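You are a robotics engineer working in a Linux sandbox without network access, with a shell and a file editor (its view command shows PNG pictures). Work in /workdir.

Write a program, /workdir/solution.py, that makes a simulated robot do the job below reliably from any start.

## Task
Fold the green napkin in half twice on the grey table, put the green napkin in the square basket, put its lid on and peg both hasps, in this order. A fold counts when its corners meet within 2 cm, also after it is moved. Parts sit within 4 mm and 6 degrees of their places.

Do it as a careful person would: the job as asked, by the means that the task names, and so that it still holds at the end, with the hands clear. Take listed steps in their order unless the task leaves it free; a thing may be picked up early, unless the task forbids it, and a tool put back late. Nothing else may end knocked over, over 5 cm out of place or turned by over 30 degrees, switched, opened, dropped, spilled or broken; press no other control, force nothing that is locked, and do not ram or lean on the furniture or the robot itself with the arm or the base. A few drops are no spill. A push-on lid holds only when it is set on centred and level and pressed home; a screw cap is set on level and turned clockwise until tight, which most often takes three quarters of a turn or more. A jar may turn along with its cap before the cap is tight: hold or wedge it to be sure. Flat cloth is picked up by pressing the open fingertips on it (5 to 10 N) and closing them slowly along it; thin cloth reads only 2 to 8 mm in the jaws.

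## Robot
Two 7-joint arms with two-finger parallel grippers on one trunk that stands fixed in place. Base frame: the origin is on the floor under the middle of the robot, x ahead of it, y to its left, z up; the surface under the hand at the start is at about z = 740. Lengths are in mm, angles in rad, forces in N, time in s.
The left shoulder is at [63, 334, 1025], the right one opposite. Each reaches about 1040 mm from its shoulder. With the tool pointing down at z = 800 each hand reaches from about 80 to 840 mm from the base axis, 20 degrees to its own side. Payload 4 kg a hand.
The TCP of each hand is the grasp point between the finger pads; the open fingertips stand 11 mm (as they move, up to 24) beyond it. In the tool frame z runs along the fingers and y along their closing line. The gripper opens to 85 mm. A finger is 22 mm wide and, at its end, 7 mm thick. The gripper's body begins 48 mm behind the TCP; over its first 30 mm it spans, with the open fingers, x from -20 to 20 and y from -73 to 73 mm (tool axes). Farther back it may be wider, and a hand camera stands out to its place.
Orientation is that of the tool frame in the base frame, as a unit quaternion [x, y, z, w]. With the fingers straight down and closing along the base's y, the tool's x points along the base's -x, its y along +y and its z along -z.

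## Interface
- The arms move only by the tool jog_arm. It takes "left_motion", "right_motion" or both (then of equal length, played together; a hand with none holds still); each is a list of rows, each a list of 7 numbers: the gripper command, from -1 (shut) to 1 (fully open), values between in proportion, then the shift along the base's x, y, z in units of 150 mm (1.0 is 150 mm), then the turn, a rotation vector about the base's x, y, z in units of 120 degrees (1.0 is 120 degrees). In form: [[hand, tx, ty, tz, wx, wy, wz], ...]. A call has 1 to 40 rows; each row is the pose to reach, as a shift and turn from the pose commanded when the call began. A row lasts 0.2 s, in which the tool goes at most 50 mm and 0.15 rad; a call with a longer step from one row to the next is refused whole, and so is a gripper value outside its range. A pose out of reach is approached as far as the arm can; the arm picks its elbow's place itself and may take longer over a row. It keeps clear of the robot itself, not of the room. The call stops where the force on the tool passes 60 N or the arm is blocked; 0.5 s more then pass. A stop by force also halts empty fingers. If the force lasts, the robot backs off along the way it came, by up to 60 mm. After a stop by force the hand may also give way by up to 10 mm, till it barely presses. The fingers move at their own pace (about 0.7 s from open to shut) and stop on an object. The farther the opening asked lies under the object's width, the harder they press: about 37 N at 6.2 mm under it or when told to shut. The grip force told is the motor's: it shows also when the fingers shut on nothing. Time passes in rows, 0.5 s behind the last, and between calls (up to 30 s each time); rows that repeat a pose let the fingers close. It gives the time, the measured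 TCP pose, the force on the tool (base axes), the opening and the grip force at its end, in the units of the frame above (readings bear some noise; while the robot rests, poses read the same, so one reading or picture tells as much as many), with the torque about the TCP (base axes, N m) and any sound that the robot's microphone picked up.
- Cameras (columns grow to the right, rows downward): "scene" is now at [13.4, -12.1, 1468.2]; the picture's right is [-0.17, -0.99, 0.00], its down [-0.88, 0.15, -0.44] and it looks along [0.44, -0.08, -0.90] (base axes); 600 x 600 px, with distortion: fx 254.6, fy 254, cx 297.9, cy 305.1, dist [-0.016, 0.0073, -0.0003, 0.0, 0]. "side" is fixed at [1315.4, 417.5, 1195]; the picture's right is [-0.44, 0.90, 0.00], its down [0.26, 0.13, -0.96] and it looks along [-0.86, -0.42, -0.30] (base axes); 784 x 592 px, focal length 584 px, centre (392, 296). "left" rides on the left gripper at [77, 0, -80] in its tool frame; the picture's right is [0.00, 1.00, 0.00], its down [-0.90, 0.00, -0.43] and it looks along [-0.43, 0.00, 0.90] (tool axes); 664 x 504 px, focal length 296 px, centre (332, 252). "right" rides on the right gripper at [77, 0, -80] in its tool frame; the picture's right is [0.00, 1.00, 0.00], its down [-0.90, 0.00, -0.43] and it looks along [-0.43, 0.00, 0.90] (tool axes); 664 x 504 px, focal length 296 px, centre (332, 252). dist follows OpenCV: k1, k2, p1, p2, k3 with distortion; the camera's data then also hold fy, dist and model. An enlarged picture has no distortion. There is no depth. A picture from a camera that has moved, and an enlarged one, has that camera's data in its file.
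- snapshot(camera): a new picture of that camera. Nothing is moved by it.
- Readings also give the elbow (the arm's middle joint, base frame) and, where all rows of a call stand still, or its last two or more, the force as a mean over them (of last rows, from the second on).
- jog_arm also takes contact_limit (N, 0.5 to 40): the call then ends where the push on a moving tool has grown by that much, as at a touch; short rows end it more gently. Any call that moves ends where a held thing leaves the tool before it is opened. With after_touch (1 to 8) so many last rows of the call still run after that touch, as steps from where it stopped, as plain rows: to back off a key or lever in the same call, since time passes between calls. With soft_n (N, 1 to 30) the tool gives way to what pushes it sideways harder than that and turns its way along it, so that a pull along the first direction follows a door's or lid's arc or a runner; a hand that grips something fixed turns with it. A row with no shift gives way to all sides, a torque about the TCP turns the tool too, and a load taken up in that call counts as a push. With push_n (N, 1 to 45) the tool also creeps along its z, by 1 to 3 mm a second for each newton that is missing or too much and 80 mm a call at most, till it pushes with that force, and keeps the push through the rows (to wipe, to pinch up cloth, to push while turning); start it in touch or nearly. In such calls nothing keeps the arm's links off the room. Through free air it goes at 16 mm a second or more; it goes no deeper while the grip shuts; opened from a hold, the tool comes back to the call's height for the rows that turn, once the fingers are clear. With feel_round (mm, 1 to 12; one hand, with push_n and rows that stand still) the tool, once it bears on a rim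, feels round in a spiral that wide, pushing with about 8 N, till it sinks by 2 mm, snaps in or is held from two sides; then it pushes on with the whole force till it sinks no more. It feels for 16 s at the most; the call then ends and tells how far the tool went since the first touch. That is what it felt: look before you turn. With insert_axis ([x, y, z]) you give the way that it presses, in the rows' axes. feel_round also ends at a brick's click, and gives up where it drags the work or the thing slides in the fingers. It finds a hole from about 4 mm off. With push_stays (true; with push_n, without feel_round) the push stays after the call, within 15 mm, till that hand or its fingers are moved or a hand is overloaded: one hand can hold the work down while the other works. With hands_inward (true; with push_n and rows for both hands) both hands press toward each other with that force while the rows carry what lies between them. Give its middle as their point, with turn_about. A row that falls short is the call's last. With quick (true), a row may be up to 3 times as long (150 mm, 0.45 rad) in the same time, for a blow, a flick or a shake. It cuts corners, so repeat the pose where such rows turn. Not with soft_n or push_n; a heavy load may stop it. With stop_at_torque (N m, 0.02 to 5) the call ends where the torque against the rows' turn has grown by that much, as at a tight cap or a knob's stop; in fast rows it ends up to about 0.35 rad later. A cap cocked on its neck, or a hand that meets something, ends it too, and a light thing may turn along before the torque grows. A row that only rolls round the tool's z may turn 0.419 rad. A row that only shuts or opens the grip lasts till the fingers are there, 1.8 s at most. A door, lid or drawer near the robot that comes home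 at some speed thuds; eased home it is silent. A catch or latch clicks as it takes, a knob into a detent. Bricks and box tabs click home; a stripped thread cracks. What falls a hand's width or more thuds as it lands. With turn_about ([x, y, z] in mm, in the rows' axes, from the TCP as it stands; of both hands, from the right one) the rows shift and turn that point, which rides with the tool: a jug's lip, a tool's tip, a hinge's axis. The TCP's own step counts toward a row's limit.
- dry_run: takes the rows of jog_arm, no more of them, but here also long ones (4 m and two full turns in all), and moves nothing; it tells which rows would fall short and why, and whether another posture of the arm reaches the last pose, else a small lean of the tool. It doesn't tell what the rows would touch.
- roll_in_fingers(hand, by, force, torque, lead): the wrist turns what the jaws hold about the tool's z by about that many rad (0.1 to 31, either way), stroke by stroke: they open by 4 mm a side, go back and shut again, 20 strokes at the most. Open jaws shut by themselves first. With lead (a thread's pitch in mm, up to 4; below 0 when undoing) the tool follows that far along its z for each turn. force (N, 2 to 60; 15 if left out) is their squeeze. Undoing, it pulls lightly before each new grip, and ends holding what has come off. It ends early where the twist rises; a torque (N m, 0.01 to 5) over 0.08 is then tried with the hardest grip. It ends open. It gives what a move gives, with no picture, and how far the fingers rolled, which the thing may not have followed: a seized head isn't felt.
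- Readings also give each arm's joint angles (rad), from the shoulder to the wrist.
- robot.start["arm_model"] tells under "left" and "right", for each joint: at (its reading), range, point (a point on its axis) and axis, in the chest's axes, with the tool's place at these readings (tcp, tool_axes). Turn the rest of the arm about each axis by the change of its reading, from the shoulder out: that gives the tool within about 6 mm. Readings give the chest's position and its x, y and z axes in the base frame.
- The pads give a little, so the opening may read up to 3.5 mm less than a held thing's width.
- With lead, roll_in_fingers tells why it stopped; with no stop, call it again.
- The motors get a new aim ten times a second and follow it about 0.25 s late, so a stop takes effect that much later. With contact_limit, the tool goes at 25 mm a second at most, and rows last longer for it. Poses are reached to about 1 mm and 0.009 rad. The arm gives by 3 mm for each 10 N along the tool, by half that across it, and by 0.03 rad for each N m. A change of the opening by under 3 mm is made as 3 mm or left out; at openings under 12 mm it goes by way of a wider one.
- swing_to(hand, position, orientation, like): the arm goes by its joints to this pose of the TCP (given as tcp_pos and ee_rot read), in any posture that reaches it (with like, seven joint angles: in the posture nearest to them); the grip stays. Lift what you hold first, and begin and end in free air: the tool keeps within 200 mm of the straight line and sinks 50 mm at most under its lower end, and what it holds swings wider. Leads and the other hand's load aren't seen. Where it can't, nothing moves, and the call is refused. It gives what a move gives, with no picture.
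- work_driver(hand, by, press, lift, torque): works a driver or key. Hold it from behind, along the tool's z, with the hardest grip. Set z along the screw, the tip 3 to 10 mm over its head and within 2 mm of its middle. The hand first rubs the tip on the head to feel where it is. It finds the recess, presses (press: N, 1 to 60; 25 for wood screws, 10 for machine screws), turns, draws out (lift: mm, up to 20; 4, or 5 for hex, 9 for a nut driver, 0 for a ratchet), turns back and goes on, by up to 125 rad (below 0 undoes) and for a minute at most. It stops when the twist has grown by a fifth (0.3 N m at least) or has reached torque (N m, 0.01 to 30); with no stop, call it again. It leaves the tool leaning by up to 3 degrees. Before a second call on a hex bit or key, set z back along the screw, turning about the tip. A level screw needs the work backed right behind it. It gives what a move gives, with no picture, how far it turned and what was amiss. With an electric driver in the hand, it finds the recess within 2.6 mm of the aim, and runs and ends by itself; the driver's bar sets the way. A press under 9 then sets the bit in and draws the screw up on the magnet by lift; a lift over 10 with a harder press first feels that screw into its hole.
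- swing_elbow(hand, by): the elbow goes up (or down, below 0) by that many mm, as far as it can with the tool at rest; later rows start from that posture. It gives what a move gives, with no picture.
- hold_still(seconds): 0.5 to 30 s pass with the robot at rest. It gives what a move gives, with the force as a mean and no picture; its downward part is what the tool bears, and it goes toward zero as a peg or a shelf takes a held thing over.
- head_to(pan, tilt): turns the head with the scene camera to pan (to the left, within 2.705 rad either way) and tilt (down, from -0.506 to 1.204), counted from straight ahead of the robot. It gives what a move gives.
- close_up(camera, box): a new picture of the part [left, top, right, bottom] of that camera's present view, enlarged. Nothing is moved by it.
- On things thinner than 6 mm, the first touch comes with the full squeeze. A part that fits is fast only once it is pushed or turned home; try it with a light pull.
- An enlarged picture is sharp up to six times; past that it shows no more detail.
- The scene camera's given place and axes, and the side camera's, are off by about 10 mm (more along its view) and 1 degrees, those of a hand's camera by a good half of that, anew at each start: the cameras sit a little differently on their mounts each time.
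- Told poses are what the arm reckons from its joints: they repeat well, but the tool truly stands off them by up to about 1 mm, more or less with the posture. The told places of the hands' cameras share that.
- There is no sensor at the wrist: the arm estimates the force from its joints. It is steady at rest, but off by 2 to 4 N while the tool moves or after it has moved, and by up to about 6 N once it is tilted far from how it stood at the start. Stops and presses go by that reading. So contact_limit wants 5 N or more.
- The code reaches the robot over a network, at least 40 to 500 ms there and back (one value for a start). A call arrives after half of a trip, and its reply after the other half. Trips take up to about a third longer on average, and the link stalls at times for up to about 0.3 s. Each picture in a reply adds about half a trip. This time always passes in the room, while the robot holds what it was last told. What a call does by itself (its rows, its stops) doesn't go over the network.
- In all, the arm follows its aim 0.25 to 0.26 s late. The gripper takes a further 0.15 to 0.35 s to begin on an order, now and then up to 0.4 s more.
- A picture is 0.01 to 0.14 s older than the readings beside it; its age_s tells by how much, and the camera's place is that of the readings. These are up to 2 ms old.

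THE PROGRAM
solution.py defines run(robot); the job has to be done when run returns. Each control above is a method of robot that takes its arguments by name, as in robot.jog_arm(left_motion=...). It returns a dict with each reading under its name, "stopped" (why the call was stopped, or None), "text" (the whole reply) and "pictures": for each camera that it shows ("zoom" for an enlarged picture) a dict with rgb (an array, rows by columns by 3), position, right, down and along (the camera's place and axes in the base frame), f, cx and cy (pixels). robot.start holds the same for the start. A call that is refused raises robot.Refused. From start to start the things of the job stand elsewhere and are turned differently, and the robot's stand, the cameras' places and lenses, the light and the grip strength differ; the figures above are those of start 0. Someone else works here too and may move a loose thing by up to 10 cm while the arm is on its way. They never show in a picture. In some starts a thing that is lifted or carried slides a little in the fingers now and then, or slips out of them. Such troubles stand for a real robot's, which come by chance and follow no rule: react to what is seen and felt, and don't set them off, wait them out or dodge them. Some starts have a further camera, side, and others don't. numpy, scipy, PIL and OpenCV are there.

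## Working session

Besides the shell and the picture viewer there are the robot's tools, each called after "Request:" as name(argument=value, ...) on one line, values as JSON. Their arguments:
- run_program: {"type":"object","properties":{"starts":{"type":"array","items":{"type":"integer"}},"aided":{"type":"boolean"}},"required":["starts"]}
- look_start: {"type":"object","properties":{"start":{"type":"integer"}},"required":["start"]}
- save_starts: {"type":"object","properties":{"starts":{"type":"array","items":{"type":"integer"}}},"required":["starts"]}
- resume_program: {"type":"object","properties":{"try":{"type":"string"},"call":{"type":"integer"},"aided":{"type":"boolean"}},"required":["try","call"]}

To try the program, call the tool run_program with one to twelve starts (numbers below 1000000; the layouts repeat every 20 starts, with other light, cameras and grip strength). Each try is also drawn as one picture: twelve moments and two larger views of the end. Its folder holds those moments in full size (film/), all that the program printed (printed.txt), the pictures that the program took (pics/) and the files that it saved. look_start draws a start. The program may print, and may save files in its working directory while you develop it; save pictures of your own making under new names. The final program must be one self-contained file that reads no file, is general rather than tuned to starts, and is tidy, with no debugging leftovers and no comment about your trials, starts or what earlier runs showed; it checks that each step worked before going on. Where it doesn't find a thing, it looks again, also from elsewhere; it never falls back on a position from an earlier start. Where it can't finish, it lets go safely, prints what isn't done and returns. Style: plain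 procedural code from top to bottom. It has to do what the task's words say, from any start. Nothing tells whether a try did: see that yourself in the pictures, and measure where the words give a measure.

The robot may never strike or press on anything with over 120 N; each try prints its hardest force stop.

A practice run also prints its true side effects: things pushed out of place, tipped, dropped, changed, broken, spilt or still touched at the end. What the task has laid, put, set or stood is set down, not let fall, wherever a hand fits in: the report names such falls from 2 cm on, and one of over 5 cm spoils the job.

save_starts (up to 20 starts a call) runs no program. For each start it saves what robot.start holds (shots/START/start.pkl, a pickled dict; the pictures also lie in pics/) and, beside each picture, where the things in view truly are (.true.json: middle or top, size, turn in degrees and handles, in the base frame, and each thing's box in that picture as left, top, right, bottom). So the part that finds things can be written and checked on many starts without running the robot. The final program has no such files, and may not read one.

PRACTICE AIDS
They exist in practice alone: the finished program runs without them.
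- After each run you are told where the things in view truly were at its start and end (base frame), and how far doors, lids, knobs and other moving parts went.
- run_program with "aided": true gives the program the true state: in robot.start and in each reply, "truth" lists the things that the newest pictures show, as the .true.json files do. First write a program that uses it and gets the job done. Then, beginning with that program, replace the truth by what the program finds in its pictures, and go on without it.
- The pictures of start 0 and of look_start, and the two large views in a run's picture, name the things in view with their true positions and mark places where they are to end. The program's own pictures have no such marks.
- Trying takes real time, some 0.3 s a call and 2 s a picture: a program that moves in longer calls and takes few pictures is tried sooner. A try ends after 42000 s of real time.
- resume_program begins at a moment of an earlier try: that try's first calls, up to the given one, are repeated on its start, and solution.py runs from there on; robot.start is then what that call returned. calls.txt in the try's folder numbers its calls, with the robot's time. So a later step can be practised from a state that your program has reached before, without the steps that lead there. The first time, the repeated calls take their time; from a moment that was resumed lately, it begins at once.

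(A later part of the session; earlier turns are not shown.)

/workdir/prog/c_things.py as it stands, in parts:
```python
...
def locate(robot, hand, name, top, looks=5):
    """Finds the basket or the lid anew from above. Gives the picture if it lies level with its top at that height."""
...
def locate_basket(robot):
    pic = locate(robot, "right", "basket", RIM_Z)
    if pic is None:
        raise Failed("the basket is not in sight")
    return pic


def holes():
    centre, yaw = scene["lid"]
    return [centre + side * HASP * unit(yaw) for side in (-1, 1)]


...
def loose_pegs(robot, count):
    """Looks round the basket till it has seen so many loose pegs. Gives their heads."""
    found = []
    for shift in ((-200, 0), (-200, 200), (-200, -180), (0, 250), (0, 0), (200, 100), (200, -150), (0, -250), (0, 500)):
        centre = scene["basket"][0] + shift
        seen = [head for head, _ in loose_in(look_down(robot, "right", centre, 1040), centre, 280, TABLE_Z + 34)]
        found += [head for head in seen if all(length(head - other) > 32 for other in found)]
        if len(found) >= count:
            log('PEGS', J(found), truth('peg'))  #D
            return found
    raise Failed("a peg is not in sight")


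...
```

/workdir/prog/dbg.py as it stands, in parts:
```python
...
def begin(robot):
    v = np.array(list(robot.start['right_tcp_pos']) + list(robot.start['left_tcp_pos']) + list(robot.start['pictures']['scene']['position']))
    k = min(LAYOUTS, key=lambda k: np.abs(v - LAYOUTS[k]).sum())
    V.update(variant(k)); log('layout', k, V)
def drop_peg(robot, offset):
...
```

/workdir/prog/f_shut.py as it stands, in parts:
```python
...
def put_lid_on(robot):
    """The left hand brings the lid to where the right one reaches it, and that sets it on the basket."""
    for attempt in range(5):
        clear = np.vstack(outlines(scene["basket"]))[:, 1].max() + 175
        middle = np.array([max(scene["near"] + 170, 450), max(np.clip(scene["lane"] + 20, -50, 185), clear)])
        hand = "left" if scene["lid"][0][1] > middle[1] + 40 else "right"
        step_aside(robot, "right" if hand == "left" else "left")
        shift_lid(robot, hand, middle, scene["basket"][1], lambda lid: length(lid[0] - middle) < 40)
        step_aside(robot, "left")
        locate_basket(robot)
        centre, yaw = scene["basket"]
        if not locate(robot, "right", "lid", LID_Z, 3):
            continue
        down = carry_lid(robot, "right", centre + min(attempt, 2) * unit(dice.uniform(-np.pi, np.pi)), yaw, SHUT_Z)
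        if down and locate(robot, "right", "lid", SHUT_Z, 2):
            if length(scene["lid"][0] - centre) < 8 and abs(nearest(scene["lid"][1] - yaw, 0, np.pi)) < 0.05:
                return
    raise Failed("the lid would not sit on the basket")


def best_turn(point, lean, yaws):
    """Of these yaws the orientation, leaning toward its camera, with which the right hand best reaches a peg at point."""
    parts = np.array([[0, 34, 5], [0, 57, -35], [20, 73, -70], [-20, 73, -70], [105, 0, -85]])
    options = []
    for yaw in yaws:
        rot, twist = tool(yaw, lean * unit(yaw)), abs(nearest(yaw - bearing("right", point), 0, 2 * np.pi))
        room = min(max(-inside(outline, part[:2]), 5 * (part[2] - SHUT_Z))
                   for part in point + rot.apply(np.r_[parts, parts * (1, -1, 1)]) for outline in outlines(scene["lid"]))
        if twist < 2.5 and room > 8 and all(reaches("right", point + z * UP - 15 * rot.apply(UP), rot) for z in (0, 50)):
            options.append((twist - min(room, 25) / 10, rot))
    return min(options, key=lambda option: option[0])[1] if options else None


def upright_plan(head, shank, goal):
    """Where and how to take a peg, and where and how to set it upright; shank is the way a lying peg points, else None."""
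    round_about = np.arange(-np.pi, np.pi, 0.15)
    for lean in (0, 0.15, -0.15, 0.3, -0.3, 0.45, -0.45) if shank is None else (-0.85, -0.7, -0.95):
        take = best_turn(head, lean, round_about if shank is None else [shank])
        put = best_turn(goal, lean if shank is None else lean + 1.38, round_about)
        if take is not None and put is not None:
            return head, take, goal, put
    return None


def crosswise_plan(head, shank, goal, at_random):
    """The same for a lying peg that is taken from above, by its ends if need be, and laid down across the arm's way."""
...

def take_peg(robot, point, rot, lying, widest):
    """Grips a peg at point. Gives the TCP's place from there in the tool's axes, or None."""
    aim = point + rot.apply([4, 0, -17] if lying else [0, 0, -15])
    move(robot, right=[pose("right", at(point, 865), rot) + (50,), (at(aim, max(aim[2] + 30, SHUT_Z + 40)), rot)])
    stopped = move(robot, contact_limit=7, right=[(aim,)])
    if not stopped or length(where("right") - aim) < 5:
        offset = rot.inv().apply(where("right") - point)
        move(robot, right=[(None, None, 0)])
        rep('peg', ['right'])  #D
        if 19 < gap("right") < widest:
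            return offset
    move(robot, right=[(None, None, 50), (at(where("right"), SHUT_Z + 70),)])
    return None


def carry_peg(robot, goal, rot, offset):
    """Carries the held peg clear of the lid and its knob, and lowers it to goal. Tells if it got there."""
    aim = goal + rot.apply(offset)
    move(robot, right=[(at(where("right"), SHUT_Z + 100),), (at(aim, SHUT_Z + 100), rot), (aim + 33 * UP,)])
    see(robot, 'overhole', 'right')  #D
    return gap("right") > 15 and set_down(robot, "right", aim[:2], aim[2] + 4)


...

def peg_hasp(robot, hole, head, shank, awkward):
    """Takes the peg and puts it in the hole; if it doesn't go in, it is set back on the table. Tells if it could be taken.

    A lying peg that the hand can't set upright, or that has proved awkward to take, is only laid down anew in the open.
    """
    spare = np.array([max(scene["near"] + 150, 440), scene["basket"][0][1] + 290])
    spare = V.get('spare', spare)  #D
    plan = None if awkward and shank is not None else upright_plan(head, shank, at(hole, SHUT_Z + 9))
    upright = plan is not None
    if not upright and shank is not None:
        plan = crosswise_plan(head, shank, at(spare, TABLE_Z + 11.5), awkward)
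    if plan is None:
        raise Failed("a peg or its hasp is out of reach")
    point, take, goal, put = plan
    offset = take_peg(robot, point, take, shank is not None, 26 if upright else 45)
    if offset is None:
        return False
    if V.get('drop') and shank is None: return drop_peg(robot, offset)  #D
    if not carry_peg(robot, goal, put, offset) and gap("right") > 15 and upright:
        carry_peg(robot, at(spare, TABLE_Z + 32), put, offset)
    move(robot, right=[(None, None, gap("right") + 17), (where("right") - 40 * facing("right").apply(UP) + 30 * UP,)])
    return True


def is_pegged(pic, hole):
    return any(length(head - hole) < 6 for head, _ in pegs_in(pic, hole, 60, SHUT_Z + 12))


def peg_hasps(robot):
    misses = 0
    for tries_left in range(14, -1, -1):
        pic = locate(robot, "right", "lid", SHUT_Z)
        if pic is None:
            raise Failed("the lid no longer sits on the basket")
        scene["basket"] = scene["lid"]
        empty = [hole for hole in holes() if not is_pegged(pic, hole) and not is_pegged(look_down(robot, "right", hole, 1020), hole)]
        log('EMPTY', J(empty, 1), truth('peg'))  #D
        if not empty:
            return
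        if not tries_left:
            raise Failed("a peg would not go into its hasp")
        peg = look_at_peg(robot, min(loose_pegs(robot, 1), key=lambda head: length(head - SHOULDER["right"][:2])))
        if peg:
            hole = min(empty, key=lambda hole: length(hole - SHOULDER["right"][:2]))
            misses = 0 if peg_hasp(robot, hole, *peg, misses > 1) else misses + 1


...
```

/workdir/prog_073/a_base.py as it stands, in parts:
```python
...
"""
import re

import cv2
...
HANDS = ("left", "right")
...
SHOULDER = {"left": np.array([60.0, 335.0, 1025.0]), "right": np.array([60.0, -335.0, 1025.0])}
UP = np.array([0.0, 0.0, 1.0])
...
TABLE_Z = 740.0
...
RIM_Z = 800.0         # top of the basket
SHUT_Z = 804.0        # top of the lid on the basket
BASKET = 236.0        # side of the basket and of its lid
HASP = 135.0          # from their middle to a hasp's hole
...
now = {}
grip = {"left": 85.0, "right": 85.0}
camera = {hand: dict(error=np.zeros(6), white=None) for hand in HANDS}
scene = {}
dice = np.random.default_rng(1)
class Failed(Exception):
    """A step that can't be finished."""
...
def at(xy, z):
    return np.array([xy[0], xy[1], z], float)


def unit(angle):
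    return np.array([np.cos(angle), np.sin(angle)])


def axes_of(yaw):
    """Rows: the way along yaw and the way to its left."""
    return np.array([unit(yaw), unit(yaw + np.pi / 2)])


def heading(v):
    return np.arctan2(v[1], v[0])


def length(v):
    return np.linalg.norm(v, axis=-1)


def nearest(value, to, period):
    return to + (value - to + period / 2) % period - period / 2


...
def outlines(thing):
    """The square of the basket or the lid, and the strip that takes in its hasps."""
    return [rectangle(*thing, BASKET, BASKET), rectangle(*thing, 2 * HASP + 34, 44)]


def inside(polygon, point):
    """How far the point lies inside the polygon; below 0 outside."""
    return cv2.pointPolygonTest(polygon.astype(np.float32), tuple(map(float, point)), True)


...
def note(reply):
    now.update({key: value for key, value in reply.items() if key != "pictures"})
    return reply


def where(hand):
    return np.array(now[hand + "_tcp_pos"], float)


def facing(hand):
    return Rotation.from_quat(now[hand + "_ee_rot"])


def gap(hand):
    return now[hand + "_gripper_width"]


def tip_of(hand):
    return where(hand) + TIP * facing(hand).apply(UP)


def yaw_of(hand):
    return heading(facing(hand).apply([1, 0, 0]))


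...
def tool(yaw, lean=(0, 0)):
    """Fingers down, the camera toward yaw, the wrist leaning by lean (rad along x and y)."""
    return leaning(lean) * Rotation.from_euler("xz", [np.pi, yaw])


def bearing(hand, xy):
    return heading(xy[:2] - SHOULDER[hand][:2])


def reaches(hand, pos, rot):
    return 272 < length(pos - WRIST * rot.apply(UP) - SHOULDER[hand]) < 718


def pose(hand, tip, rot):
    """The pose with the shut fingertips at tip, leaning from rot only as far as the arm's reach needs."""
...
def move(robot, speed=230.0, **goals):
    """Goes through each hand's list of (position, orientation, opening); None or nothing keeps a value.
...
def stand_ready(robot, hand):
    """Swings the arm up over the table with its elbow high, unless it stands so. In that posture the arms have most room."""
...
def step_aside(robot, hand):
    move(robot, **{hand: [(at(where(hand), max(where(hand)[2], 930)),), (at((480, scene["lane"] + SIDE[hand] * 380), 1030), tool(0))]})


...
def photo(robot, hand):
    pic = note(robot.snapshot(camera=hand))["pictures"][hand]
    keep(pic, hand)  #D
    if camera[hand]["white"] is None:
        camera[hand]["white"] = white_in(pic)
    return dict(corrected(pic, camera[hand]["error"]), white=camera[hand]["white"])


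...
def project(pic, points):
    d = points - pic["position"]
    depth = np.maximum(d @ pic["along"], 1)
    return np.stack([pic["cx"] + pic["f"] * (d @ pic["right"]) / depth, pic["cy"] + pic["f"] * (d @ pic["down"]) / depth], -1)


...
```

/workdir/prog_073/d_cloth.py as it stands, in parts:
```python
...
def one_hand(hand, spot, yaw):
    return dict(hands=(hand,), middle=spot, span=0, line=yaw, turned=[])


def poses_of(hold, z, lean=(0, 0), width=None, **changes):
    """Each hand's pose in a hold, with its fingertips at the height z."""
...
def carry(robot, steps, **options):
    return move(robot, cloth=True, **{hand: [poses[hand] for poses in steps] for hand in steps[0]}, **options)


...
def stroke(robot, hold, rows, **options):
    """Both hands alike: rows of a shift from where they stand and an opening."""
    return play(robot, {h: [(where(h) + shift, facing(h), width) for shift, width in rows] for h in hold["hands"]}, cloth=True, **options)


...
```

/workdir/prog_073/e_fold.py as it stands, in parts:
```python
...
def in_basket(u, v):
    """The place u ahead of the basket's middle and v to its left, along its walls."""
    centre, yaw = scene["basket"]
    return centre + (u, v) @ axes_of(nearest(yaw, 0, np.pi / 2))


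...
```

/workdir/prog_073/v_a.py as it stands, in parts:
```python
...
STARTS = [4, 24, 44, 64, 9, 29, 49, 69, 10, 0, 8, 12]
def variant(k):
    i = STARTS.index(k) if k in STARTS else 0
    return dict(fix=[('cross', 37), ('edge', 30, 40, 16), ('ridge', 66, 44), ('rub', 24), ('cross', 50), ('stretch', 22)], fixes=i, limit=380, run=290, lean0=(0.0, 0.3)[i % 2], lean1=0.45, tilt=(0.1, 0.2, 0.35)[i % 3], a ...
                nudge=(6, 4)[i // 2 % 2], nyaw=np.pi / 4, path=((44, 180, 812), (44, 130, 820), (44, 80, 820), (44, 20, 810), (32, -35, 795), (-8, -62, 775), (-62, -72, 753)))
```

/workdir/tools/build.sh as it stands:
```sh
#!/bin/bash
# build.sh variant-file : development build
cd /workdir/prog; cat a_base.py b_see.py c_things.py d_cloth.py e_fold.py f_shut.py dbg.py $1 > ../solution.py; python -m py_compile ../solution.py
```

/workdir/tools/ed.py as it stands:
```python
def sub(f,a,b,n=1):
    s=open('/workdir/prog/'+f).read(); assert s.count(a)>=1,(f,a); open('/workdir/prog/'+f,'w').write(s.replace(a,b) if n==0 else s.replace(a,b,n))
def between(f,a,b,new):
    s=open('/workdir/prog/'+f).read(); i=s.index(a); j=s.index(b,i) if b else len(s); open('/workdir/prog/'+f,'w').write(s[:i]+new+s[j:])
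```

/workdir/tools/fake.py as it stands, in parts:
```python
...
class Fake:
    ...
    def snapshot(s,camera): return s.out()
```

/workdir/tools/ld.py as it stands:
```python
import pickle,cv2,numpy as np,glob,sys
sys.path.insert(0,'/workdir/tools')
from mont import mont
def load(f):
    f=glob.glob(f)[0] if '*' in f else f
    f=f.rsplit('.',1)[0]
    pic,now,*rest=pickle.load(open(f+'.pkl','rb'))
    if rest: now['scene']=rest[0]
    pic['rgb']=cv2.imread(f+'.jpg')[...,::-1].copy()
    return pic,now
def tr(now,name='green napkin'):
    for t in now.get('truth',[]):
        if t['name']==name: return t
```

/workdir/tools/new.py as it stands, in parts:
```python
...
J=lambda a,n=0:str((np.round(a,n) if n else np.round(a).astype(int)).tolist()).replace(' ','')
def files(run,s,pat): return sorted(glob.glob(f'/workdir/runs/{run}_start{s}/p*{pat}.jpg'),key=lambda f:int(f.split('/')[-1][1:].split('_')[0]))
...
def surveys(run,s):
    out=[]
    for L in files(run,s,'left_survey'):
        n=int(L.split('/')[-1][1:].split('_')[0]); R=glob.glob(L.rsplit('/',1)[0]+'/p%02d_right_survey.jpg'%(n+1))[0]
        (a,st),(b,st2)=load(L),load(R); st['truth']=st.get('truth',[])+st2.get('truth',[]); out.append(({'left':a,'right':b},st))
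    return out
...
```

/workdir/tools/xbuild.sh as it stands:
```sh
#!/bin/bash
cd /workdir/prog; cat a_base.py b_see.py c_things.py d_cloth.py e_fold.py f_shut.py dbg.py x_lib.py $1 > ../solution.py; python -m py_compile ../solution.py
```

```bash
cd /workdir; python - <<'E'
exec(open('tools/new.py').read())
for s in (136,111,117):
    print(s,' '.join('%d%s'%(st['t'],J(np.array(st['right_joint angles'])[[0,1,2,4]],1)) for f in files('075',s,'right*') for p,st in [load(f)] if st['t']<200 and st['t']>28)[:1300])
E
grep -c SWING runs/075_*/log.txt | tr '\n' ' '
```

```text
136 28[0.6,0.5,0.3,-0.2] 33[0.4,0.1,0.1,0.1] 37[0.4,0.2,0.1,0.1] 40[0.5,-0.1,-0.0,0.1] 42[0.3,0.5,0.1,-0.0] 45[0.6,-0.3,-0.1,0.1] 47[0.6,-0.2,0.2,0.1] 57[0.5,0.4,0.3,-0.2] 69[0.6,0.1,0.3,0.0] 71[0.8,-0.1,0.2,0.2] 74[0.5,0.5,0.4,-0.1] 78[0.9,-0.3,0.1,0.2] 80[1.0,-0.2,0.7,0.2] 92[1.3,0.8,0.5,-0.5] 100[1.2,0.2,1.0,-0.1] 102[1.5,-0.2,0.8,0.3] 105[0.7,0.5,0.8,-0.4] 108[1.3,-0.3,0.4,0.3] 111[1.6,-0.2,0.9,0.2] 121[1.2,0.6,1.0,-0.8] 133[1.4,0.3,1.3,-0.3] 135[1.8,-0.3,1.0,0.4] 139[0.8,0.6,1.0,-0.6] 142[1.6,-0.4,0.6,0.4] 144[1.8,-0.4,1.1,0.6] 155[3.1,-1.0,1.6,1.0] 160[2.5,-0.7,1.3,0.9] 162[2.3,-0.7,1.1,0.8] 164[2.7,-0.9,1.6,1.1] 166[2.2,-0.6,0.8,0.6] 169[3.0,-0.8,1.5,1.0] 178[2.4,-0.5,1.5,0.7] 180[2.1,-0.5,1.1,0.6] 182[2.7,-0.8,1.8,0.9] 185[2.0,-0.5,0.7,0.5] 187[3.0,-0.5,1.7,0.7] 196[2.4,-0.5,1.5,0.7] 198[2.1,-0.5,1.1,0.6]
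111 32[0.3,0.1,0.1,0.0] 36[0.2,0.1,0.1,-0.1] 38[0.2,-0.2,0.1,0.0] 41[0.3,0.5,0.1,0.0] 44[0.4,-0.3,-0.1,0.1] 46[0.3,-0.2,0.4,0.1] 57[0.4,0.1,0.3,-0.1] 60[0.5,-0.2,0.3,0.1] 63[0.4,0.5,0.3,-0.1] 66[0.6,-0.3,0.1,0.1] 68[0.7,-0.2,0.3,0.1] 77[0.7,0.4,0.3,-0.2] 90[0.5,0.1,0.4,-0.1] 92[0.6,-0.2,0.3,0.1] 94[0.5,0.5,0.4,-0.1] 96[0.7,-0.4,0.2,0.2] 98[0.7,-0.2,0.5,0.1] 111[1.2,0.6,0.7,-0.7] 117[0.8,0.1,0.8,-0.2] 119[0.8,-0.2,0.6,0.2] 121[0.6,0.5,0.6,-0.3] 124[1.0,-0.4,0.3,0.3] 125[1.1,-0.2,0.7,0.2] 136[1.3,0.7,0.7,-0.6] 144[0.8,0.1,0.8,-0.2] 145[0.8,-0.2,0.5,0.2] 148[0.6,0.5,0.6,-0.3] 152[1.0,-0.4,0.3,0.3] 155[1.1,0.2,0.3,-0.1] 170[0.3,0.8,0.4,-0.2] 196[0.3,0.1,0.3,-0.1] 199[0.5,0.5,0.4,-0.1]
117 31[0.5,-0.0,0.2,0.1] 35[0.5,0.0,0.2,0.1] 36[0.6,-0.3,0.1,0.1] 38[0.4,0.3,0.3,-0.1] 41[0.6,-0.4,-0.0,0.1] 43[0.6,-0.2,0.5,0.1] 45[0.6,-0.1,0.5,0.1] 46[0.6,-0.1,0.5,0.1] 55[0.2,0.4,0.6,-0.4] 67[0.7,0.0,0.4,0.1] 69[0.9,-0.3,0.2,0.2] 70[0.6,0.4,0.6,-0.2] 73[0.8,-0.5,0.1,0.2] 75[0.8,-0.3,0.8,0.2] 77[0.8,-0.3,0.8,0.3] 78[0.8,-0.3,0.8,0.3] 89[1.3,0.8,0.9,-1.0] 96[1.6,-0.1,1.3,0.1] 97[1.4,-0.4,0.6,0.4] 101[0.9,0.5,1.1,-0.5] 105[1.4,-0.5,0.3,0.3] 107[1.8,-0.3,0.8,0.3] 108[1.8,-0.3,0.9,0.3] 109[1.8,-0.3,0.9,0.3] 120[1.4,0.7,1.1,-0.9] 131[1.8,0.3,1.8,-0.3] 132[2.3,0.5,2.4,-0.4] 135[0.9,0.5,1.2,-0.6] 138[2.3,0.8,2.7,-0.4] 140[2.1,0.4,1.9,-0.7] 141[1.9,0.5,1.5,-0.8] 158[0.1,0.7,-0.3,0.1] 165[0.1,0.0,-0.2,0.1] 166[0.0,0.3,-0.2,0.1] 169[0.1,-0.5,-0.3,-0.1] 172[0.3,0.0,-0.4,0.0] 182[0.8,0.6,-0.0,0.0] 190[0.3,0.0,0.0,0.1] 192[0.2,0.3,0.1,0.0] 194[0.3,-0.5,-0.2,0.0] 197[0.5,0.2,-0.4,0.1]
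runs/075_start100/log.txt:1 runs/075_start101/log.txt:1 runs/075_start102/log.txt:1 runs/075_start106/log.txt:1 runs/075_start107/log.txt:0 runs/075_start110/log.txt:1 runs/075_start111/log.txt:1 runs/075_start112/log.txt:1 runs/075_start117/log.txt:1 runs/075_start136/log.txt:1 runs/075_start44/log.txt:1 runs/075_start49/log.txt:1 
```

```bash
cd /workdir; python - <<'E'
exec(open('tools/ed.py').read())
between('f_shut.py','def best_turn','def upright_plan','''def hand_room(point, rot):
    """How far the hand stays from the shut basket and its hasps when it grips a peg at point."""
    sections = ((5, 0, 34), (-35, 14, 57), (-65, 20, 73), (-95, 37, 63))
    parts = point + rot.apply([(105, 0, -85)] + [(x, y, z) for z, thick, wide in sections for x in (-thick, thick) for y in np.linspace(-wide, wide, 9)])
    centre, yaw = scene["lid"]
    out = np.abs((parts[:, :2] - centre) @ axes_of(yaw).T)
    beside = np.minimum((out - BASKET / 2).max(1), (out - (HASP + 17, 22)).max(1))
    return np.maximum(beside, 5 * (parts[:, 2] - SHUT_Z)).min()


def best_turn(point, lean, yaws):
    """Of these yaws the orientation, leaning toward its camera, with which the right hand best reaches a peg at point."""
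    options = []
    for yaw in yaws:
        rot, twist = tool(yaw, lean * unit(yaw)), abs(nearest(yaw - bearing("right", point), 0, 2 * np.pi))
        room = hand_room(point, rot)
        if twist < 2.5 and room > 7 and all(reaches("right", point + z * UP - 15 * rot.apply(UP), rot) for z in (0, 50)):
            options.append((twist - min(room, 25) / 10, rot))
    return min(options, key=lambda option: option[0])[1] if options else None


''')
sub('f_shut.py','SHUT_Z + 100','SHUT_Z + 88',0)
sub('f_shut.py','scene["basket"][0][1] + 290','scene["basket"][0][1] + 260')
sub('f_shut.py','min(loose_pegs(robot, 1), key=lambda head: length(head - SHOULDER["right"][:2]))','max(loose_pegs(robot, 1), key=lambda head: head[1])')
sub('f_shut.py','''        pic = locate(robot, "right", "lid", SHUT_Z)
''','''        stand_ready(robot, "right")
        pic = locate(robot, "right", "lid", SHUT_Z)
''')
sub('f_shut.py','''        step_aside(robot, "left")
        locate_basket(robot)
''','''        step_aside(robot, "left")
        stand_ready(robot, "right")
        locate_basket(robot)
''')
E
python - <<'E'
exec(open('/workdir/tools/new.py').read())
import time
rng=np.random.default_rng(0); n={'up':0,'cross':0,'none':0}; t0=time.time()
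for i in range(600):
    c=np.array([rng.uniform(470,590),rng.uniform(-450,-200)]); yaw=rng.choice([0,np.pi/2])+rng.uniform(-.3,.3)
    scene['lid']=scene['basket']=(c,yaw)
    head=at(in_basket(-118-rng.uniform(12,170),rng.uniform(-230,230)),751.5); sh=rng.uniform(-np.pi,np.pi)
    if head[0]<200 or max(inside(o,p) for o in outlines(scene['lid']) for p in (head[:2],head[:2]+30*unit(sh)))>-8: continue
    hole=holes()[rng.integers(2)]
    if upright_plan(head,sh,at(hole,813)): n['up']+=1
    elif crosswise_plan(head,sh,at((440,c[1]+260),751.5),False): n['cross']+=1
    else: n['none']+=1; print(J(head),J(c),round(yaw,2),round(sh,2),[round(inside(o,head[:2])) for o in outlines(scene['lid'])])
print(n,time.time()-t0)
bad=0
for i in range(100):
    c=np.array([rng.uniform(470,670),rng.uniform(-520,-130)]); yaw=rng.choice([0,np.pi/2])+rng.uniform(-.4,.4)
    scene['lid']=scene['basket']=(c,yaw); head=at((440,c[1]+260),751.5)
    for hole in holes():
        r=[upright_plan(head,bearing('right',head)+s*np.pi/2+rng.uniform(-.3,.3),at(hole,813)) is not None for s in (1,-1)]+[upright_plan(at(head,772),None,at(hole,813)) is not None]
        if not all(r): bad+=1; print(J(c),round(yaw,2),J(hole),r)
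print(bad)
bad=0
for i in range(400):
    c=np.array([rng.uniform(470,590),rng.uniform(-450,-200)]); yaw=rng.choice([0,np.pi/2])+rng.uniform(-.3,.3)
    scene['lid']=scene['basket']=(c,yaw)
    head=at(in_basket(-118-rng.uniform(15,170),rng.uniform(-230,230)),772)
    if head[0]<200 or max(inside(o,head[:2]) for o in outlines(scene['lid']))>-12: continue
    if not upright_plan(head,None,at(holes()[0],813)): bad+=1; print('standing',[round(inside(o,head[:2])) for o in outlines(scene['lid'])])
print(bad)
E
```

```text
[381,-272,752] [524,-251] -0.16 -1.89 [-20, -22]
[358,-331,752] [475,-244] 1.77 -2.65 [-14, -110]
[320,-427,752] [471,-404] 1.5 0.78 [-31, -127]
[383,-417,752] [513,-336] 1.63 -3.14 [-16, -112]
[351,-422,752] [510,-363] 1.37 0.9 [-26, -122]
[415,-414,752] [564,-448] 0.06 1.62 [-29, -20]
[315,-362,752] [483,-438] 0.28 -1.7 [-22, -98]
[476,-89,752] [588,-210] -0.3 -1.77 [-24, -60]
[363,-235,752] [524,-208] 0.06 -1.6 [-44, -10]
[414,-337,752] [558,-358] 0.27 -3.03 [-16, -36]
[309,-276,752] [477,-277] 0.1 -2.38 [-49, -15]
[345,-296,752] [496,-330] 0.23 2.27 [-21, -46]
[306,-317,752] [476,-316] -0.09 2.68 [-51, -17]
[294,-397,752] [472,-430] 0.19 2.83 [-50, -46]
[367,-399,752] [499,-285] 1.69 1.15 [-26, -122]
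[374,-334,752] [512,-262] 1.75 -0.91 [-30, -126]
{'up': 196, 'cross': 360, 'none': 16} 7.963267087936401
[495,-132] 1.88 [536,-260] [False, True, True]
[495,-132] 1.88 [454,-3] [False, True, True]
[493,-302] 1.61 [487,-167] [False, True, True]
[471,-446] 1.71 [490,-579] [False, True, True]
[471,-446] 1.71 [452,-312] [False, True, True]
[512,-290] -0.31 [641,-331] [False, True, True]
[493,-326] 1.26 [451,-454] [False, True, True]
[509,-168] 1.23 [554,-41] [False, True, True]
[492,-291] -0.39 [617,-342] [False, True, True]
[473,-144] 1.5 [464,-278] [False, True, True]
[473,-144] 1.5 [482,-9] [False, True, True]
[504,-321] 1.83 [538,-452] [False, True, True]
[504,-321] 1.83 [470,-191] [False, True, True]
13
standing [-21, -34]
standing [-26, -14]
standing [-19, -16]
standing [-30, -20]
standing [-38, -57]
5
```

```bash
cd /workdir; python - <<'E'
exec(open('tools/ed.py').read())
between('f_shut.py','def best_turn','def take_peg','''def best_turn(point, lean, yaws):
    """Of these yaws the orientation, leaning toward its camera, with which the right hand best reaches a peg at point, and its cost."""
    options = [(None, np.inf)]
    for yaw in yaws:
        rot, twist = tool(yaw, lean * unit(yaw)), abs(nearest(yaw - bearing("right", point), 0, 2 * np.pi))
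        if twist < 2.5 and all(reaches("right", point + z * UP - 15 * rot.apply(UP), rot) for z in (0, 50)):
            room = hand_room(point, rot)
            options.append((rot, twist - min(room, 25) / 10 + 10 * max(7 - room, 0)))
    return min(options, key=lambda option: option[1])


def peg_plan(head, shank, hole, spare, whim):
    """Where and how to take a peg, and where and how to put it. shank is the way a lying peg points, else None.

    It goes upright into the hole, unless it lies so that the hand has no room for that. Then it is taken
    from above, by its ends if need be, and laid down across the arm's way at spare. whim varies the choice.
    """
    around, seat = np.arange(-np.pi, np.pi, 0.15), at(hole, SHUT_Z + 9)
    if shank is None:
        ways = [(10 * abs(lean), head, best_turn(head, lean, around), seat, best_turn(seat, lean, around)) for lean in np.linspace(-0.45, 0.45, 7)]
    else:
        ways = [(10 * abs(lean + 0.85), head, best_turn(head, lean, [shank]), seat, best_turn(seat, lean + 1.38, around)) for lean in (-0.95, -0.85, -0.7)]
        bed = at(spare, TABLE_Z + 11.5)
        for skew, lean in itertools.product(np.linspace(-np.pi / 2, np.pi / 2, 21), (-0.4, -0.2, 0, 0.2, 0.4)):
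            middle, both = head + at(12 * abs(np.sin(skew)) * unit(shank), 0), skew + np.array([0, np.pi])
            ways.append((10 + 4 * abs(np.sin(2 * skew)) + 2 * abs(skew) + 5 * abs(lean), middle, best_turn(middle, lean, shank + both),
                         bed, best_turn(bed, lean, bearing("right", bed) - np.pi / 2 + both)))
    _, point, (take, cost), goal, (put, more) = min(ways, key=lambda way: way[0] + way[2][1] + way[4][1] + dice.uniform(0, whim))
    log('PLAN', J(point), J(goal), 'cost %.1f %.1f %.1f' % (_, cost, more))  #D
    if cost + more > 200:
        raise Failed("a peg or its hasp is out of reach")
    return point, take, goal, put


''')
between('f_shut.py','def peg_hasp(','def is_pegged','''def peg_hasp(robot, hole, head, shank, whim):
    """Takes the peg and puts it in the hole; if it doesn't go in, it is set back on the table. Tells if it could be taken."""
    spare = np.array([max(scene["near"] + 150, 440), scene["basket"][0][1] + 290])
    spare = V.get('spare', spare)  #D
    point, take, goal, put = peg_plan(head, shank, hole, spare, whim)
    upright = goal[2] > RIM_Z
    offset = take_peg(robot, point, take, shank is not None, 26 if upright else 45)
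    if offset is None:
        return False
    if V.get('drop') and shank is None: return drop_peg(robot, offset)  #D
    if not carry_peg(robot, goal, put, offset) and gap("right") > 15 and upright:
        carry_peg(robot, at(spare, TABLE_Z + 32), put, offset)
    move(robot, right=[(None, None, gap("right") + 17), (where("right") - 40 * facing("right").apply(UP) + 30 * UP,)])
    return True


''')
sub('f_shut.py','*peg, misses > 1)','*peg, 40 * (misses > 1))')
sub('a_base.py','import re\n','import itertools\nimport re\n')
sub('c_things.py','centre, 280, TABLE_Z + 34','centre, 320, TABLE_Z + 34')
E
python - <<'E'
exec(open('/workdir/tools/new.py').read())
import time
L=[]
log=lambda *a:L.append(a)
rng=np.random.default_rng(0); n={'up':0,'cross':0,'none':0,'tight':0}; t0=time.time()
for i in range(300):
    c=np.array([rng.uniform(470,590),rng.uniform(-450,-200)]); yaw=rng.choice([0,np.pi/2])+rng.uniform(-.3,.3)
    scene['lid']=scene['basket']=(c,yaw)
    head=at(in_basket(-118-rng.uniform(12,170),rng.uniform(-230,230)),751.5); sh=rng.uniform(-np.pi,np.pi)
    if head[0]<200 or max(inside(o,p) for o in outlines(scene['lid']) for p in (head[:2],head[:2]+30*unit(sh)))>-8: continue
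    hole=holes()[rng.integers(2)]
    try:
        p,t,g,q=peg_plan(head,sh,hole,np.array((440,c[1]+290)),0); n['up' if g[2]>800 else 'cross']+=1
        if hand_room(p,t)<5: n['tight']+=1; print('tight',round(hand_room(p,t)),[round(inside(o,head[:2])) for o in outlines(scene['lid'])],g[2])
    except Failed: n['none']+=1; print(J(head),J(c),round(yaw,2),round(sh,2),[round(inside(o,head[:2])) for o in outlines(scene['lid'])])
print(n,time.time()-t0)
bad=0
for i in range(40):
    c=np.array([rng.uniform(470,670),rng.uniform(-520,-130)]); yaw=rng.choice([0,np.pi/2])+rng.uniform(-.4,.4)
    scene['lid']=scene['basket']=(c,yaw); head=at((440,c[1]+290),751.5)
    for hole in holes():
        r=[peg_plan(head,bearing('right',head)+s*np.pi/2+rng.uniform(-.3,.3),hole,head[:2],0)[2][2]>800 for s in (1,-1)]
        if not all(r): bad+=1; print(J(c),round(yaw,2),J(hole),r)
print(bad)
for i in range(12):
    c=np.array([rng.uniform(470,590),rng.uniform(-450,-200)]); yaw=rng.choice([0,np.pi/2])+rng.uniform(-.3,.3)
    scene['lid']=scene['basket']=(c,yaw)
    head=at(in_basket(-118-rng.uniform(55,140),rng.uniform(-130,130)),772)
    p,t,g,q=peg_plan(head,None,holes()[i%2],c,0); print(J(head),J(g),J(t.apply(UP),2),round(heading(t.apply([1,0,0])),2),round(heading(q.apply([1,0,0])),2),L[-1][-1])
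E
```

```text
tight -12 [-20, -22] 751.5
tight 4 [-35, -21] 751.5
tight 2 [-14, -110] 751.5
tight 2 [-29, -20] 751.5
tight 5 [-22, -98] 751.5
tight 2 [-44, -10] 751.5
tight -7 [-16, -36] 751.5
tight 1 [-49, -15] 751.5
tight -1 [-21, -46] 751.5
{'up': 102, 'cross': 188, 'none': 0, 'tight': 9} 15.019813060760498
0
[275,-264,772] [498,-358,813] [-0.14,-0.05,-0.99] 0.31 0.01 cost 1.5 -2.5 -2.0
[271,-233,772] [618,-263,813] [-0.13,-0.07,-0.99] 0.46 0.16 cost 1.5 -2.5 -2.0
[332,-355,772] [506,-405,813] [0.0,-0.0,-1.0] -0.14 -0.14 cost 0.0 -2.4 -2.0
[240,-342,772] [488,-203,813] [-0.3,-0.0,-0.96] 0.01 0.31 cost 3.0 -2.5 -2.1
[298,-341,772] [394,-401,813] [-0.15,-0.0,-0.99] 0.01 -0.14 cost 1.5 -2.5 -2.0
[320,-462,772] [522,-314,813] [-0.0,-0.0,-1.0] -0.44 0.01 cost 0.0 -2.5 -2.0
[306,-361,772] [441,-435,813] [-0.15,0.02,-0.99] -0.14 -0.29 cost 1.5 -2.5 -2.0
[296,-510,772] [520,-297,813] [-0.0,-0.0,-1.0] -0.59 0.01 cost 0.0 -2.5 -1.9
[298,-418,772] [393,-407,813] [-0.14,0.04,-0.99] -0.29 -0.14 cost 1.5 -2.5 -2.0
[309,-335,772] [704,-374,813] [-0.15,-0.0,-0.99] 0.01 0.01 cost 1.5 -2.5 -2.0
[385,-171,772] [543,-370,813] [0.0,-0.0,-1.0] 0.16 -0.14 cost 0.0 -2.2 -1.9
[321,-333,772] [705,-314,813] [-0.15,-0.0,-0.99] 0.01 0.01 cost 1.5 -2.5 -2.0
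```

```bash
cd /workdir; cat prog/x_11.py prog/x_10.py; for r in 073_start100 073_start106 072_start113; do echo == $r; grep -E "CAL|PACKET|SCOOP|HAULED|INSIDE" runs/$r/log.txt | cut -c1-190; t=$(grep SCOOP runs/$r/log.txt | tail -1 | awk '{print $1}'); awk -v t=$t '$2>t-12 && $2<t+14' runs/$r/calls.txt | tr '\n' ';'; echo; done
```

```text
def run(robot):
    hold = begin_haul(robot)
    tail = to_gate(robot, hold, 0); zoom(robot, 'side', 'gate', 150, (0, -80, 20))
    way = cross(robot, hold, tail, ((0, 190, 812, 0), (0, 140, 822, 0), (0, 80, 822, 0), (0, 20, 815, 0), (0, -35, 805, 0), (0, -70, 790, 0.15), (0, -86, 768, 0.3)), (2, 4))
    spin(robot, 'right', scene['basket'][0], -0.8)
    finish(robot); log('END2', meet(way + 0.5 * np.pi))
def run(robot):
    setup(robot); trial(robot, np.radians(28))
== 073_start100
  27 CAL [3.349, -2.124, 3.294, -0.001, 0.003, 0.006] 375 428
  27 CAL [3.529, 5.207, 3.62, -0.004, 0.003, -0.0] 455 577
 213 PACKET share 1.01 contrast 0.12 top [590,198] lie 0.00 tip -2 beyond [4,4] MEET 14/13 D[584,199,741] CBA [4,4,1] [3,1,2] [13,1,5]
 225 SCOOP 30 wall=1317 r [437.1,52.6,765.7] F[-2,0,8] w3.3 g29 q7 -1.8
 235 HAULED wall=1491 r [566.0,-412.2,790.5] F[0,0,1] w2.9 g28 q7 -0.4
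 240 INSIDE room -5 lie 0.61 [22,-11] MEET 25/24 D[570,-249,747] CBA [15,16,0] [12,20,0] [15,19,6]
 251 INSIDE room 24 lie 0.03 [2,0] MEET 26/25 D[605,-254,747] CBA [16,17,0] [13,20,0] [16,20,6]
 251 PACKET share 1.02 contrast 0.13 top [613,-234] lie 0.26 tip 3 beyond [5,5] MEET 26/25 D[605,-254,747] CBA [16,17,0] [13,20,0] [16,20,6]
105 213.4 s jog_arm;106 213.6 s snapshot;107 213.9 s snapshot;108 217.4 s jog_arm;109 220.5 s jog_arm;110 224.8 s jog_arm;111 232.7 s jog_arm;112 235.0 s jog_arm;113 238.0 s jog_arm;
== 073_start106
  24 CAL [-5.893, 0.25, -4.728, -0.008, 0.005, 0.011] 367 437
  24 CAL [2.541, -8.598, 7.585, -0.0, 0.014, -0.002] 310 485
 235 PACKET share 1.02 contrast 0.11 top [589,208] lie 0.01 tip -4 beyond [3,6] MEET 11/11 D[584,207,741] CBA [1,8,2] [2,-1,2] [9,0,4]
 245 SCOOP 30 wall=1684 r [436.9,59.0,766.2] F[-2,0,8] w5.1 g8 q7 -1.8
 254 HAULED wall=1825 r [514.2,-394.3,791.4] F[-3,0,-1] w4.8 g8 q7 -0.6
 258 INSIDE room -6 lie 0.54 [28,-7] MEET 24/24 D[550,-226,747] CBA [14,20,0] [12,19,1] [16,18,4]
 267 INSIDE room 23 lie 0.02 [3,0] MEET 25/25 D[570,-240,747] CBA [15,20,0] [13,19,1] [16,18,4]
 267 PACKET share 1.01 contrast 0.11 top [583,-222] lie 0.14 tip -0 beyond [3,3] MEET 25/25 D[570,-240,747] CBA [15,20,0] [13,19,1] [16,18,4]
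118 234.8 s jog_arm;119 234.9 s snapshot;120 235.0 s snapshot;121 238.5 s jog_arm;122 240.7 s jog_arm;123 245.0 s jog_arm;124 252.4 s jog_arm;125 253.9 s jog_arm;126 256.1 s jog_arm;127 257.6 s jog_arm;128 257.7 s snapshot;
== 072_start113
  27 CAL [-1.624, 0.695, 5.874, 0.003, -0.013, 0.011] 377 441
  27 CAL [-0.197, -0.846, -7.905, 0.004, -0.001, 0.011] 579 762
 275 PACKET share 1.01 contrast 0.12 top [699,233] lie 0.03 tip -4 beyond [4,8] MEET 16/15 D[693,240,741] CBA [0,4,0] [3,-3,2] [11,-6,5]
 286 SCOOP 30 wall=2237 r [549.5,84.7,766.8] F[-5,-1,8] w5.1 g6 q7 -1.5
 296 HAULED wall=2360 r [574.6,-364.7,790.8] F[-3,-1,0] w5.1 g5 q7 -0.5
 302 INSIDE room -6 lie 0.52 [24,-10] MEET 25/25 D[644,-208,747] CBA [14,20,-1] [15,18,0] [17,18,5]
 313 INSIDE room 2 lie 0.25 [11,-6] MEET 25/25 D[653,-217,747] CBA [15,20,-1] [16,18,0] [17,16,5]
 321 INSIDE room 27 lie 0.01 [0,0] MEET 26/25 D[659,-227,747] CBA [15,21,-1] [16,19,0] [18,17,5]
 321 PACKET share 1.01 contrast 0.13 top [678,-214] lie -0.11 tip 1 beyond [3,6] MEET 26/25 D[659,-227,747] CBA [15,21,-1] [16,19,0] [18,17,5]
128 275.3 s jog_arm;129 275.5 s snapshot;130 275.8 s snapshot;131 279.6 s jog_arm;132 281.9 s jog_arm;133 286.4 s jog_arm;134 294.5 s jog_arm;135 296.3 s jog_arm;136 299.4 s jog_arm;
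```

```bash
cd /workdir; python - <<'E'
exec(open('tools/new.py').read())
out={}
for r,s in (('073',100),('073',106),('072',113)):
    fs=files(r,s,'right_survey'); p,st=load(fs[-1]); raw=pickle.load(open(fs[-1][:-4]+'.pkl','rb'))
    sc=raw[2]; cal=[eval(l.split('CAL')[1].rsplit(' ',2)[0]) for l in open(f'runs/{r}_start{s}/log.txt') if ' CAL ' in l][-2:]
    pl=pickle.load(open(files(r,s,'left_survey')[-1][:-4]+'.pkl','rb'))[0]
    out[s]=dict(basket=(sc['basket'][0].tolist(),float(sc['basket'][1])),lid=(sc['lid'][0].tolist(),float(sc['lid'][1])),lane=float(sc['lane']),near=float(sc['near']),cal=cal,white=[pl['white'].tolist(),raw[0]['white'].tolist()],left=raw[1]['left_tcp_pos'])
    print(s,out[s]['basket'],out[s]['lane'],os.path.exists(f'runs/{r}_start{s}/pics/000_side.png'))
open('prog/x_states.py','w').write('STATES = '+repr(out)+'\n'+'''
def variant(k):
    return dict(limit=5000)

def restore(robot, s):
    note(robot.start); S = STATES[s]; V.update(limit=5000)
    scene.update(basket=(np.array(S['basket'][0]), S['basket'][1]), lid=(np.array(S['lid'][0]), S['lid'][1]), lane=S['lane'], near=S['near'])
    for i, h in enumerate(HANDS): camera[h].update(error=np.array(S['cal'][i]), white=np.array(S['white'][i]))
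    grip.update(left=50, right=0)
    return one_hand('right', tip_of('right')[:2], yaw_of('right'))

def corners(tag):
    T = [t for t in now.get('truth', []) if t['name'] == 'green napkin']
    if not T: return log(tag, 'none')
    c = np.array(T[0]['own_corners'], float)
    if 'order' not in V: V['order'] = list(np.argsort(c[:, 2], kind='stable'))
    c = c[V['order']]; a = axes_of(nearest(scene['basket'][1], 0, np.pi / 2))
    loc = lambda p: np.r_[a @ (p[:2] - scene['basket'][0]), p[2]]
    log(tag, 'tip', J(loc(tip_of('right'))), ' '.join(J(loc(p)) for p in c), 'meet %.0f' % length(c[:, None] - c).max(), 'mid', J(loc(np.array(T[0]['centre'], float))))

def to_gate(hold):
    trail = 110
    first, last = unit(hold["line"] - np.pi / 2), in_basket(0, 0) - in_basket(0, 1)
    start, gate = hold["middle"] - trail * first, in_basket(0, 235 + trail)
    knots = np.array([start, start + first * length(gate - start) / 4, gate - last * length(gate - start) / 4, gate])
    steps, tail = [poses_of(hold, 765)], start
    for s in np.linspace(0, 1, 21)[1:]:
        tail = np.array([(1 - s) ** 3, 3 * s * (1 - s) ** 2, 3 * s * s * (1 - s), s ** 3]) @ knots
        way = heading(np.array([(1 - s) ** 2, 2 * s * (1 - s), s * s]) @ np.diff(knots, axis=0))
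        steps.append(poses_of(hold, 765 + 10 * s ** 4, middle=tail + trail * unit(way), line=way + np.pi / 2))
    return steps, tail

def over(hold, tail, path):
    steps = []
    for u, v, z, lean in path:
        way = unit(heading(in_basket(u, v) - tail))
        tail = in_basket(u, v) - 110 * way
        steps.append(poses_of(hold, z, -lean * way, middle=in_basket(u, v), line=heading(way) + np.pi / 2))
    return steps, way
''')
E
cat > prog/x_14.py <<'E'

def run(robot):
    hold = restore(robot, 100)
    note(robot.snapshot(camera='scene')); corners('scooped')
    steps, tail = to_gate(hold)
    more, way = over(hold, tail, ((0, 190, 812, 0), (0, 140, 822, 0), (0, 80, 822, 0), (0, 50, 818, 0), (0, 20, 815, 0), (0, 0, 811, 0), (0, -18, 808, 0), (0, -35, 805, 0), (0, -53, 797, .07), (0, -70, 790, 0.15), (0, -78, 779, .22), (0, -86, 768, 0.3)))
    carry(robot, steps, speed=150); corners('gate, no picture'); note(robot.snapshot(camera='scene')); corners('gate')
    move(robot, left=[pose('left', at(in_basket(-40, 300), 900), tool(-np.pi / 2, (0, 0.5))) + (85,)])
    for i, step in enumerate(more):
        carry(robot, [step], speed=150)
        if i > 1:
            photo(robot, 'left')
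            if 'side' in robot.start['pictures']:
                pic = robot.start['pictures']['side']; uv = project(pic, at(in_basket(0, 80), 780)[None])[0]
                r = note(robot.close_up(camera='side', box=[int(uv[0] - 80), int(uv[1] - 55), int(uv[0] + 80), int(uv[1] + 55)]))
                cv2.imwrite('z%02d.jpg' % i, r['pictures']['zoom']['rgb'][..., ::-1])
        corners('step %d' % i)
    stroke(robot, hold, [(at(way * w / 2, 0), w) for w in (14, 20, 20, 20)] + [(at(way * 10, z), 20) for z in (25, 50, 80, 120)])
    note(robot.snapshot(camera='scene')); corners('end')
E
cat prog/x_states.py prog/x_14.py > prog/x_tmp.py; tools/build.sh x_tmp.py
```

```text
Traceback (most recent call last):
  File "<stdin>", line 8, in <module>
NameError: name 'os' is not defined. Did you mean: 's'? Or did you forget to import 'os'?
cat: prog/x_states.py: No such file or directory
```

Request:
resume_program(try="073_start100", call=110, aided=true)

```text
start 100: the program crashed; ended at 225 s after 0 calls; force stops 0; side effects: picnic napkin is still touched; picture: runs/076_start100/film.png
truly, at the start (base frame, mm): green napkin middle [549.0, -29.0, 759.0], its own corners [[519.0, -17.0, 741.0], [460.0, -105.0, 741.0], [591.0, -159.0, 741.0], [664.0, 84.0, 741.0]], 33% lying open; grey table top [635.0, -140.0, 740.0], turned -90.0 degrees; square basket top [550.0, -334.0, 745.0], turned -77.0 degrees; plaited basket middle [550.0, -334.0, 770.0], turned -77.0 degrees; plaited lid middle [472.0, 316.0, 759.0], turned -21.0 degrees; basket peg middle [317.0, -258.0, 760.0], turned -106.0 degrees; basket peg middle [328.0, -425.0, 760.0], turned -88.0 degrees; folded blue t-shirt middle [481.0, -605.0, 771.0], turned -89.0 degrees;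 folded blue t-shirt middle [480.0, -613.0, 750.0], turned -91.0 degrees
truly, at the end (base frame, mm): green napkin middle [503.0, 110.0, 743.0], its own corners [[595.0, 191.0, 746.0], [585.0, 192.0, 743.0], [586.0, 195.0, 742.0], [582.0, 191.0, 741.0]], 25% lying open; grey table top [635.0, -140.0, 740.0], turned -90.0 degrees; square basket top [550.0, -334.0, 745.0], turned -77.0 degrees; plaited basket middle [550.0, -334.0, 770.0], turned -77.0 degrees; plaited lid middle [471.0, 355.0, 759.0], turned -90.0 degrees; basket peg middle [317.0, -258.0, 760.0], turned -106.0 degrees; basket peg middle [328.0, -425.0, 760.0], turned -88.0 degrees
Traceback (most recent call last):
  File "solution.py", line 1330, in run
    hold = restore(robot, 100)
           ^^^^^^^
NameError: name 'restore' is not defined
```

```bash
cd /workdir; python - <<'E'
exec(open('tools/new.py').read())
import os,pickle
out={}
for r,s in (('073',100),('073',106),('072',113)):
    fs=files(r,s,'right_survey'); raw=pickle.load(open(fs[-1][:-4]+'.pkl','rb'))
    sc=raw[2]; cal=[eval(l.split('CAL')[1].rsplit(' ',2)[0]) for l in open(f'runs/{r}_start{s}/log.txt') if ' CAL ' in l][-2:]
    pl=pickle.load(open(files(r,s,'left_survey')[-1][:-4]+'.pkl','rb'))[0]
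    out[s]=dict(basket=(sc['basket'][0].tolist(),float(sc['basket'][1])),lid=(sc['lid'][0].tolist(),float(sc['lid'][1])),lane=float(sc['lane']),near=float(sc['near']),cal=cal,white=[pl['white'].tolist(),raw[0]['white'].tolist()])
    print(s,out[s]['basket'],out[s]['lane'],os.path.exists(f'runs/{r}_start{s}/pics/000_side.png'))
open('prog/x_states.py','w').write('STATES = '+repr(out)+'\n'+'''
def variant(k):
    return dict(limit=5000)

def restore(robot, s):
    note(robot.start); S = STATES[s]; V.update(limit=5000)
    scene.update(basket=(np.array(S['basket'][0]), S['basket'][1]), lid=(np.array(S['lid'][0]), S['lid'][1]), lane=S['lane'], near=S['near'])
    for i, h in enumerate(HANDS): camera[h].update(error=np.array(S['cal'][i]), white=np.array(S['white'][i]))
    grip.update(left=50, right=0)
    return one_hand('right', tip_of('right')[:2], yaw_of('right'))

def corners(tag):
    T = [t for t in now.get('truth', []) if t['name'] == 'green napkin']
    if not T: return log(tag, 'none')
    c = np.array(T[0]['own_corners'], float)
    if 'order' not in V: V['order'] = list(np.argsort(c[:, 2], kind='stable'))
    c = c[V['order']]; a = axes_of(nearest(scene['basket'][1], 0, np.pi / 2))
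    loc = lambda p: np.r_[a @ (p[:2] - scene['basket'][0]), p[2]]
    log(tag, 'tip', J(loc(tip_of('right'))), ' '.join(J(loc(p)) for p in c), 'meet %.0f' % length(c[:, None] - c).max(), 'mid', J(loc(np.array(T[0]['centre'], float))))

def to_gate(hold):
    trail = 110
    first, last = unit(hold["line"] - np.pi / 2), in_basket(0, 0) - in_basket(0, 1)
    start, gate = hold["middle"] - trail * first, in_basket(0, 235 + trail)
    knots = np.array([start, start + first * length(gate - start) / 4, gate - last * length(gate - start) / 4, gate])
    steps, tail = [poses_of(hold, 765)], start
    for s in np.linspace(0, 1, 21)[1:]:
        tail = np.array([(1 - s) ** 3, 3 * s * (1 - s) ** 2, 3 * s * s * (1 - s), s ** 3]) @ knots
        way = heading(np.array([(1 - s) ** 2, 2 * s * (1 - s), s * s]) @ np.diff(knots, axis=0))
        steps.append(poses_of(hold, 765 + 10 * s ** 4, middle=tail + trail * unit(way), line=way + np.pi / 2))
    return steps, tail

def over(hold, tail, path):
    steps = []
    for u, v, z, lean in path:
        way = unit(heading(in_basket(u, v) - tail))
        tail = in_basket(u, v) - 110 * way
        steps.append(poses_of(hold, z, -lean * way, middle=in_basket(u, v), line=heading(way) + np.pi / 2))
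    return steps, way
''')
E
cat prog/x_states.py prog/x_14.py > prog/x_tmp.py; tools/build.sh x_tmp.py && grep -c "def restore" solution.py
```

```text
100 ([548.687963140344, -334.2093955346331], 0.22533789059496234) 22.27096220387324 True
106 ([505.3746735354207, -316.0286972648875], 0.11437806982136611) 30.791729756964656 True
113 ([583.3858701832735, -286.33867403946067], -0.12054938114135538) 60.24580384737547 True
1
```

Request:
resume_program(try="073_start100", call=110, aided=true)

```text
start 100: the program ran to its end; ended at 254 s after 28 calls; force stops 0; side effects: none; picture: runs/077_start100/film.png
truly, at the start (base frame, mm): green napkin middle [549.0, -29.0, 759.0], its own corners [[519.0, -17.0, 741.0], [460.0, -105.0, 741.0], [591.0, -159.0, 741.0], [664.0, 84.0, 741.0]], 33% lying open; grey table top [635.0, -140.0, 740.0], turned -90.0 degrees; square basket top [550.0, -334.0, 745.0], turned -77.0 degrees; plaited basket middle [550.0, -334.0, 770.0], turned -77.0 degrees; plaited lid middle [472.0, 316.0, 759.0], turned -21.0 degrees; basket peg middle [317.0, -258.0, 760.0], turned -106.0 degrees; basket peg middle [328.0, -425.0, 760.0], turned -88.0 degrees; folded blue t-shirt middle [481.0, -605.0, 771.0], turned -89.0 degrees; folded blue t-shirt middle [480.0, -613.0, 750.0], turned -91.0 degrees
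truly, at the end (base frame, mm): green napkin middle [573.0, -343.0, 749.0], its own corners [[571.0, -223.0, 751.0], [567.0, -226.0, 747.0], [571.0, -225.0, 746.0], [573.0, -225.0, 746.0]], 25% lying open; grey table top [635.0, -140.0, 740.0], turned -90.0 degrees; square basket top [550.0, -337.0, 745.0], turned -77.0 degrees; plaited basket middle [550.0, -337.0, 770.0], turned -77.0 degrees; plaited lid middle [471.0, 355.0, 759.0], turned -90.0 degrees; basket peg middle [317.0, -258.0, 760.0], turned -106.0 degrees; basket peg middle [328.0, -425.0, 760.0], turned -88.0 degrees; folded blue t-shirt middle [481.0, -605.0, 771.0], turned -89.0 degrees; folded blue t-shirt middle [480.0, -613.0, 750.0], turned -91.0 degrees; small yellow t-shirt middle [843.0, -631.0, 772.0], its own corners (two of the hem, then the upper outer ends) [[764.0, -636.0, 741.0], [836.0, -627.0, 741.0], [892.0, -729.0, 741.0], [788.0, -554.0, 741.0]], the middle of its top edge [927.0, -653.0, 745.0], 20% lying open
```

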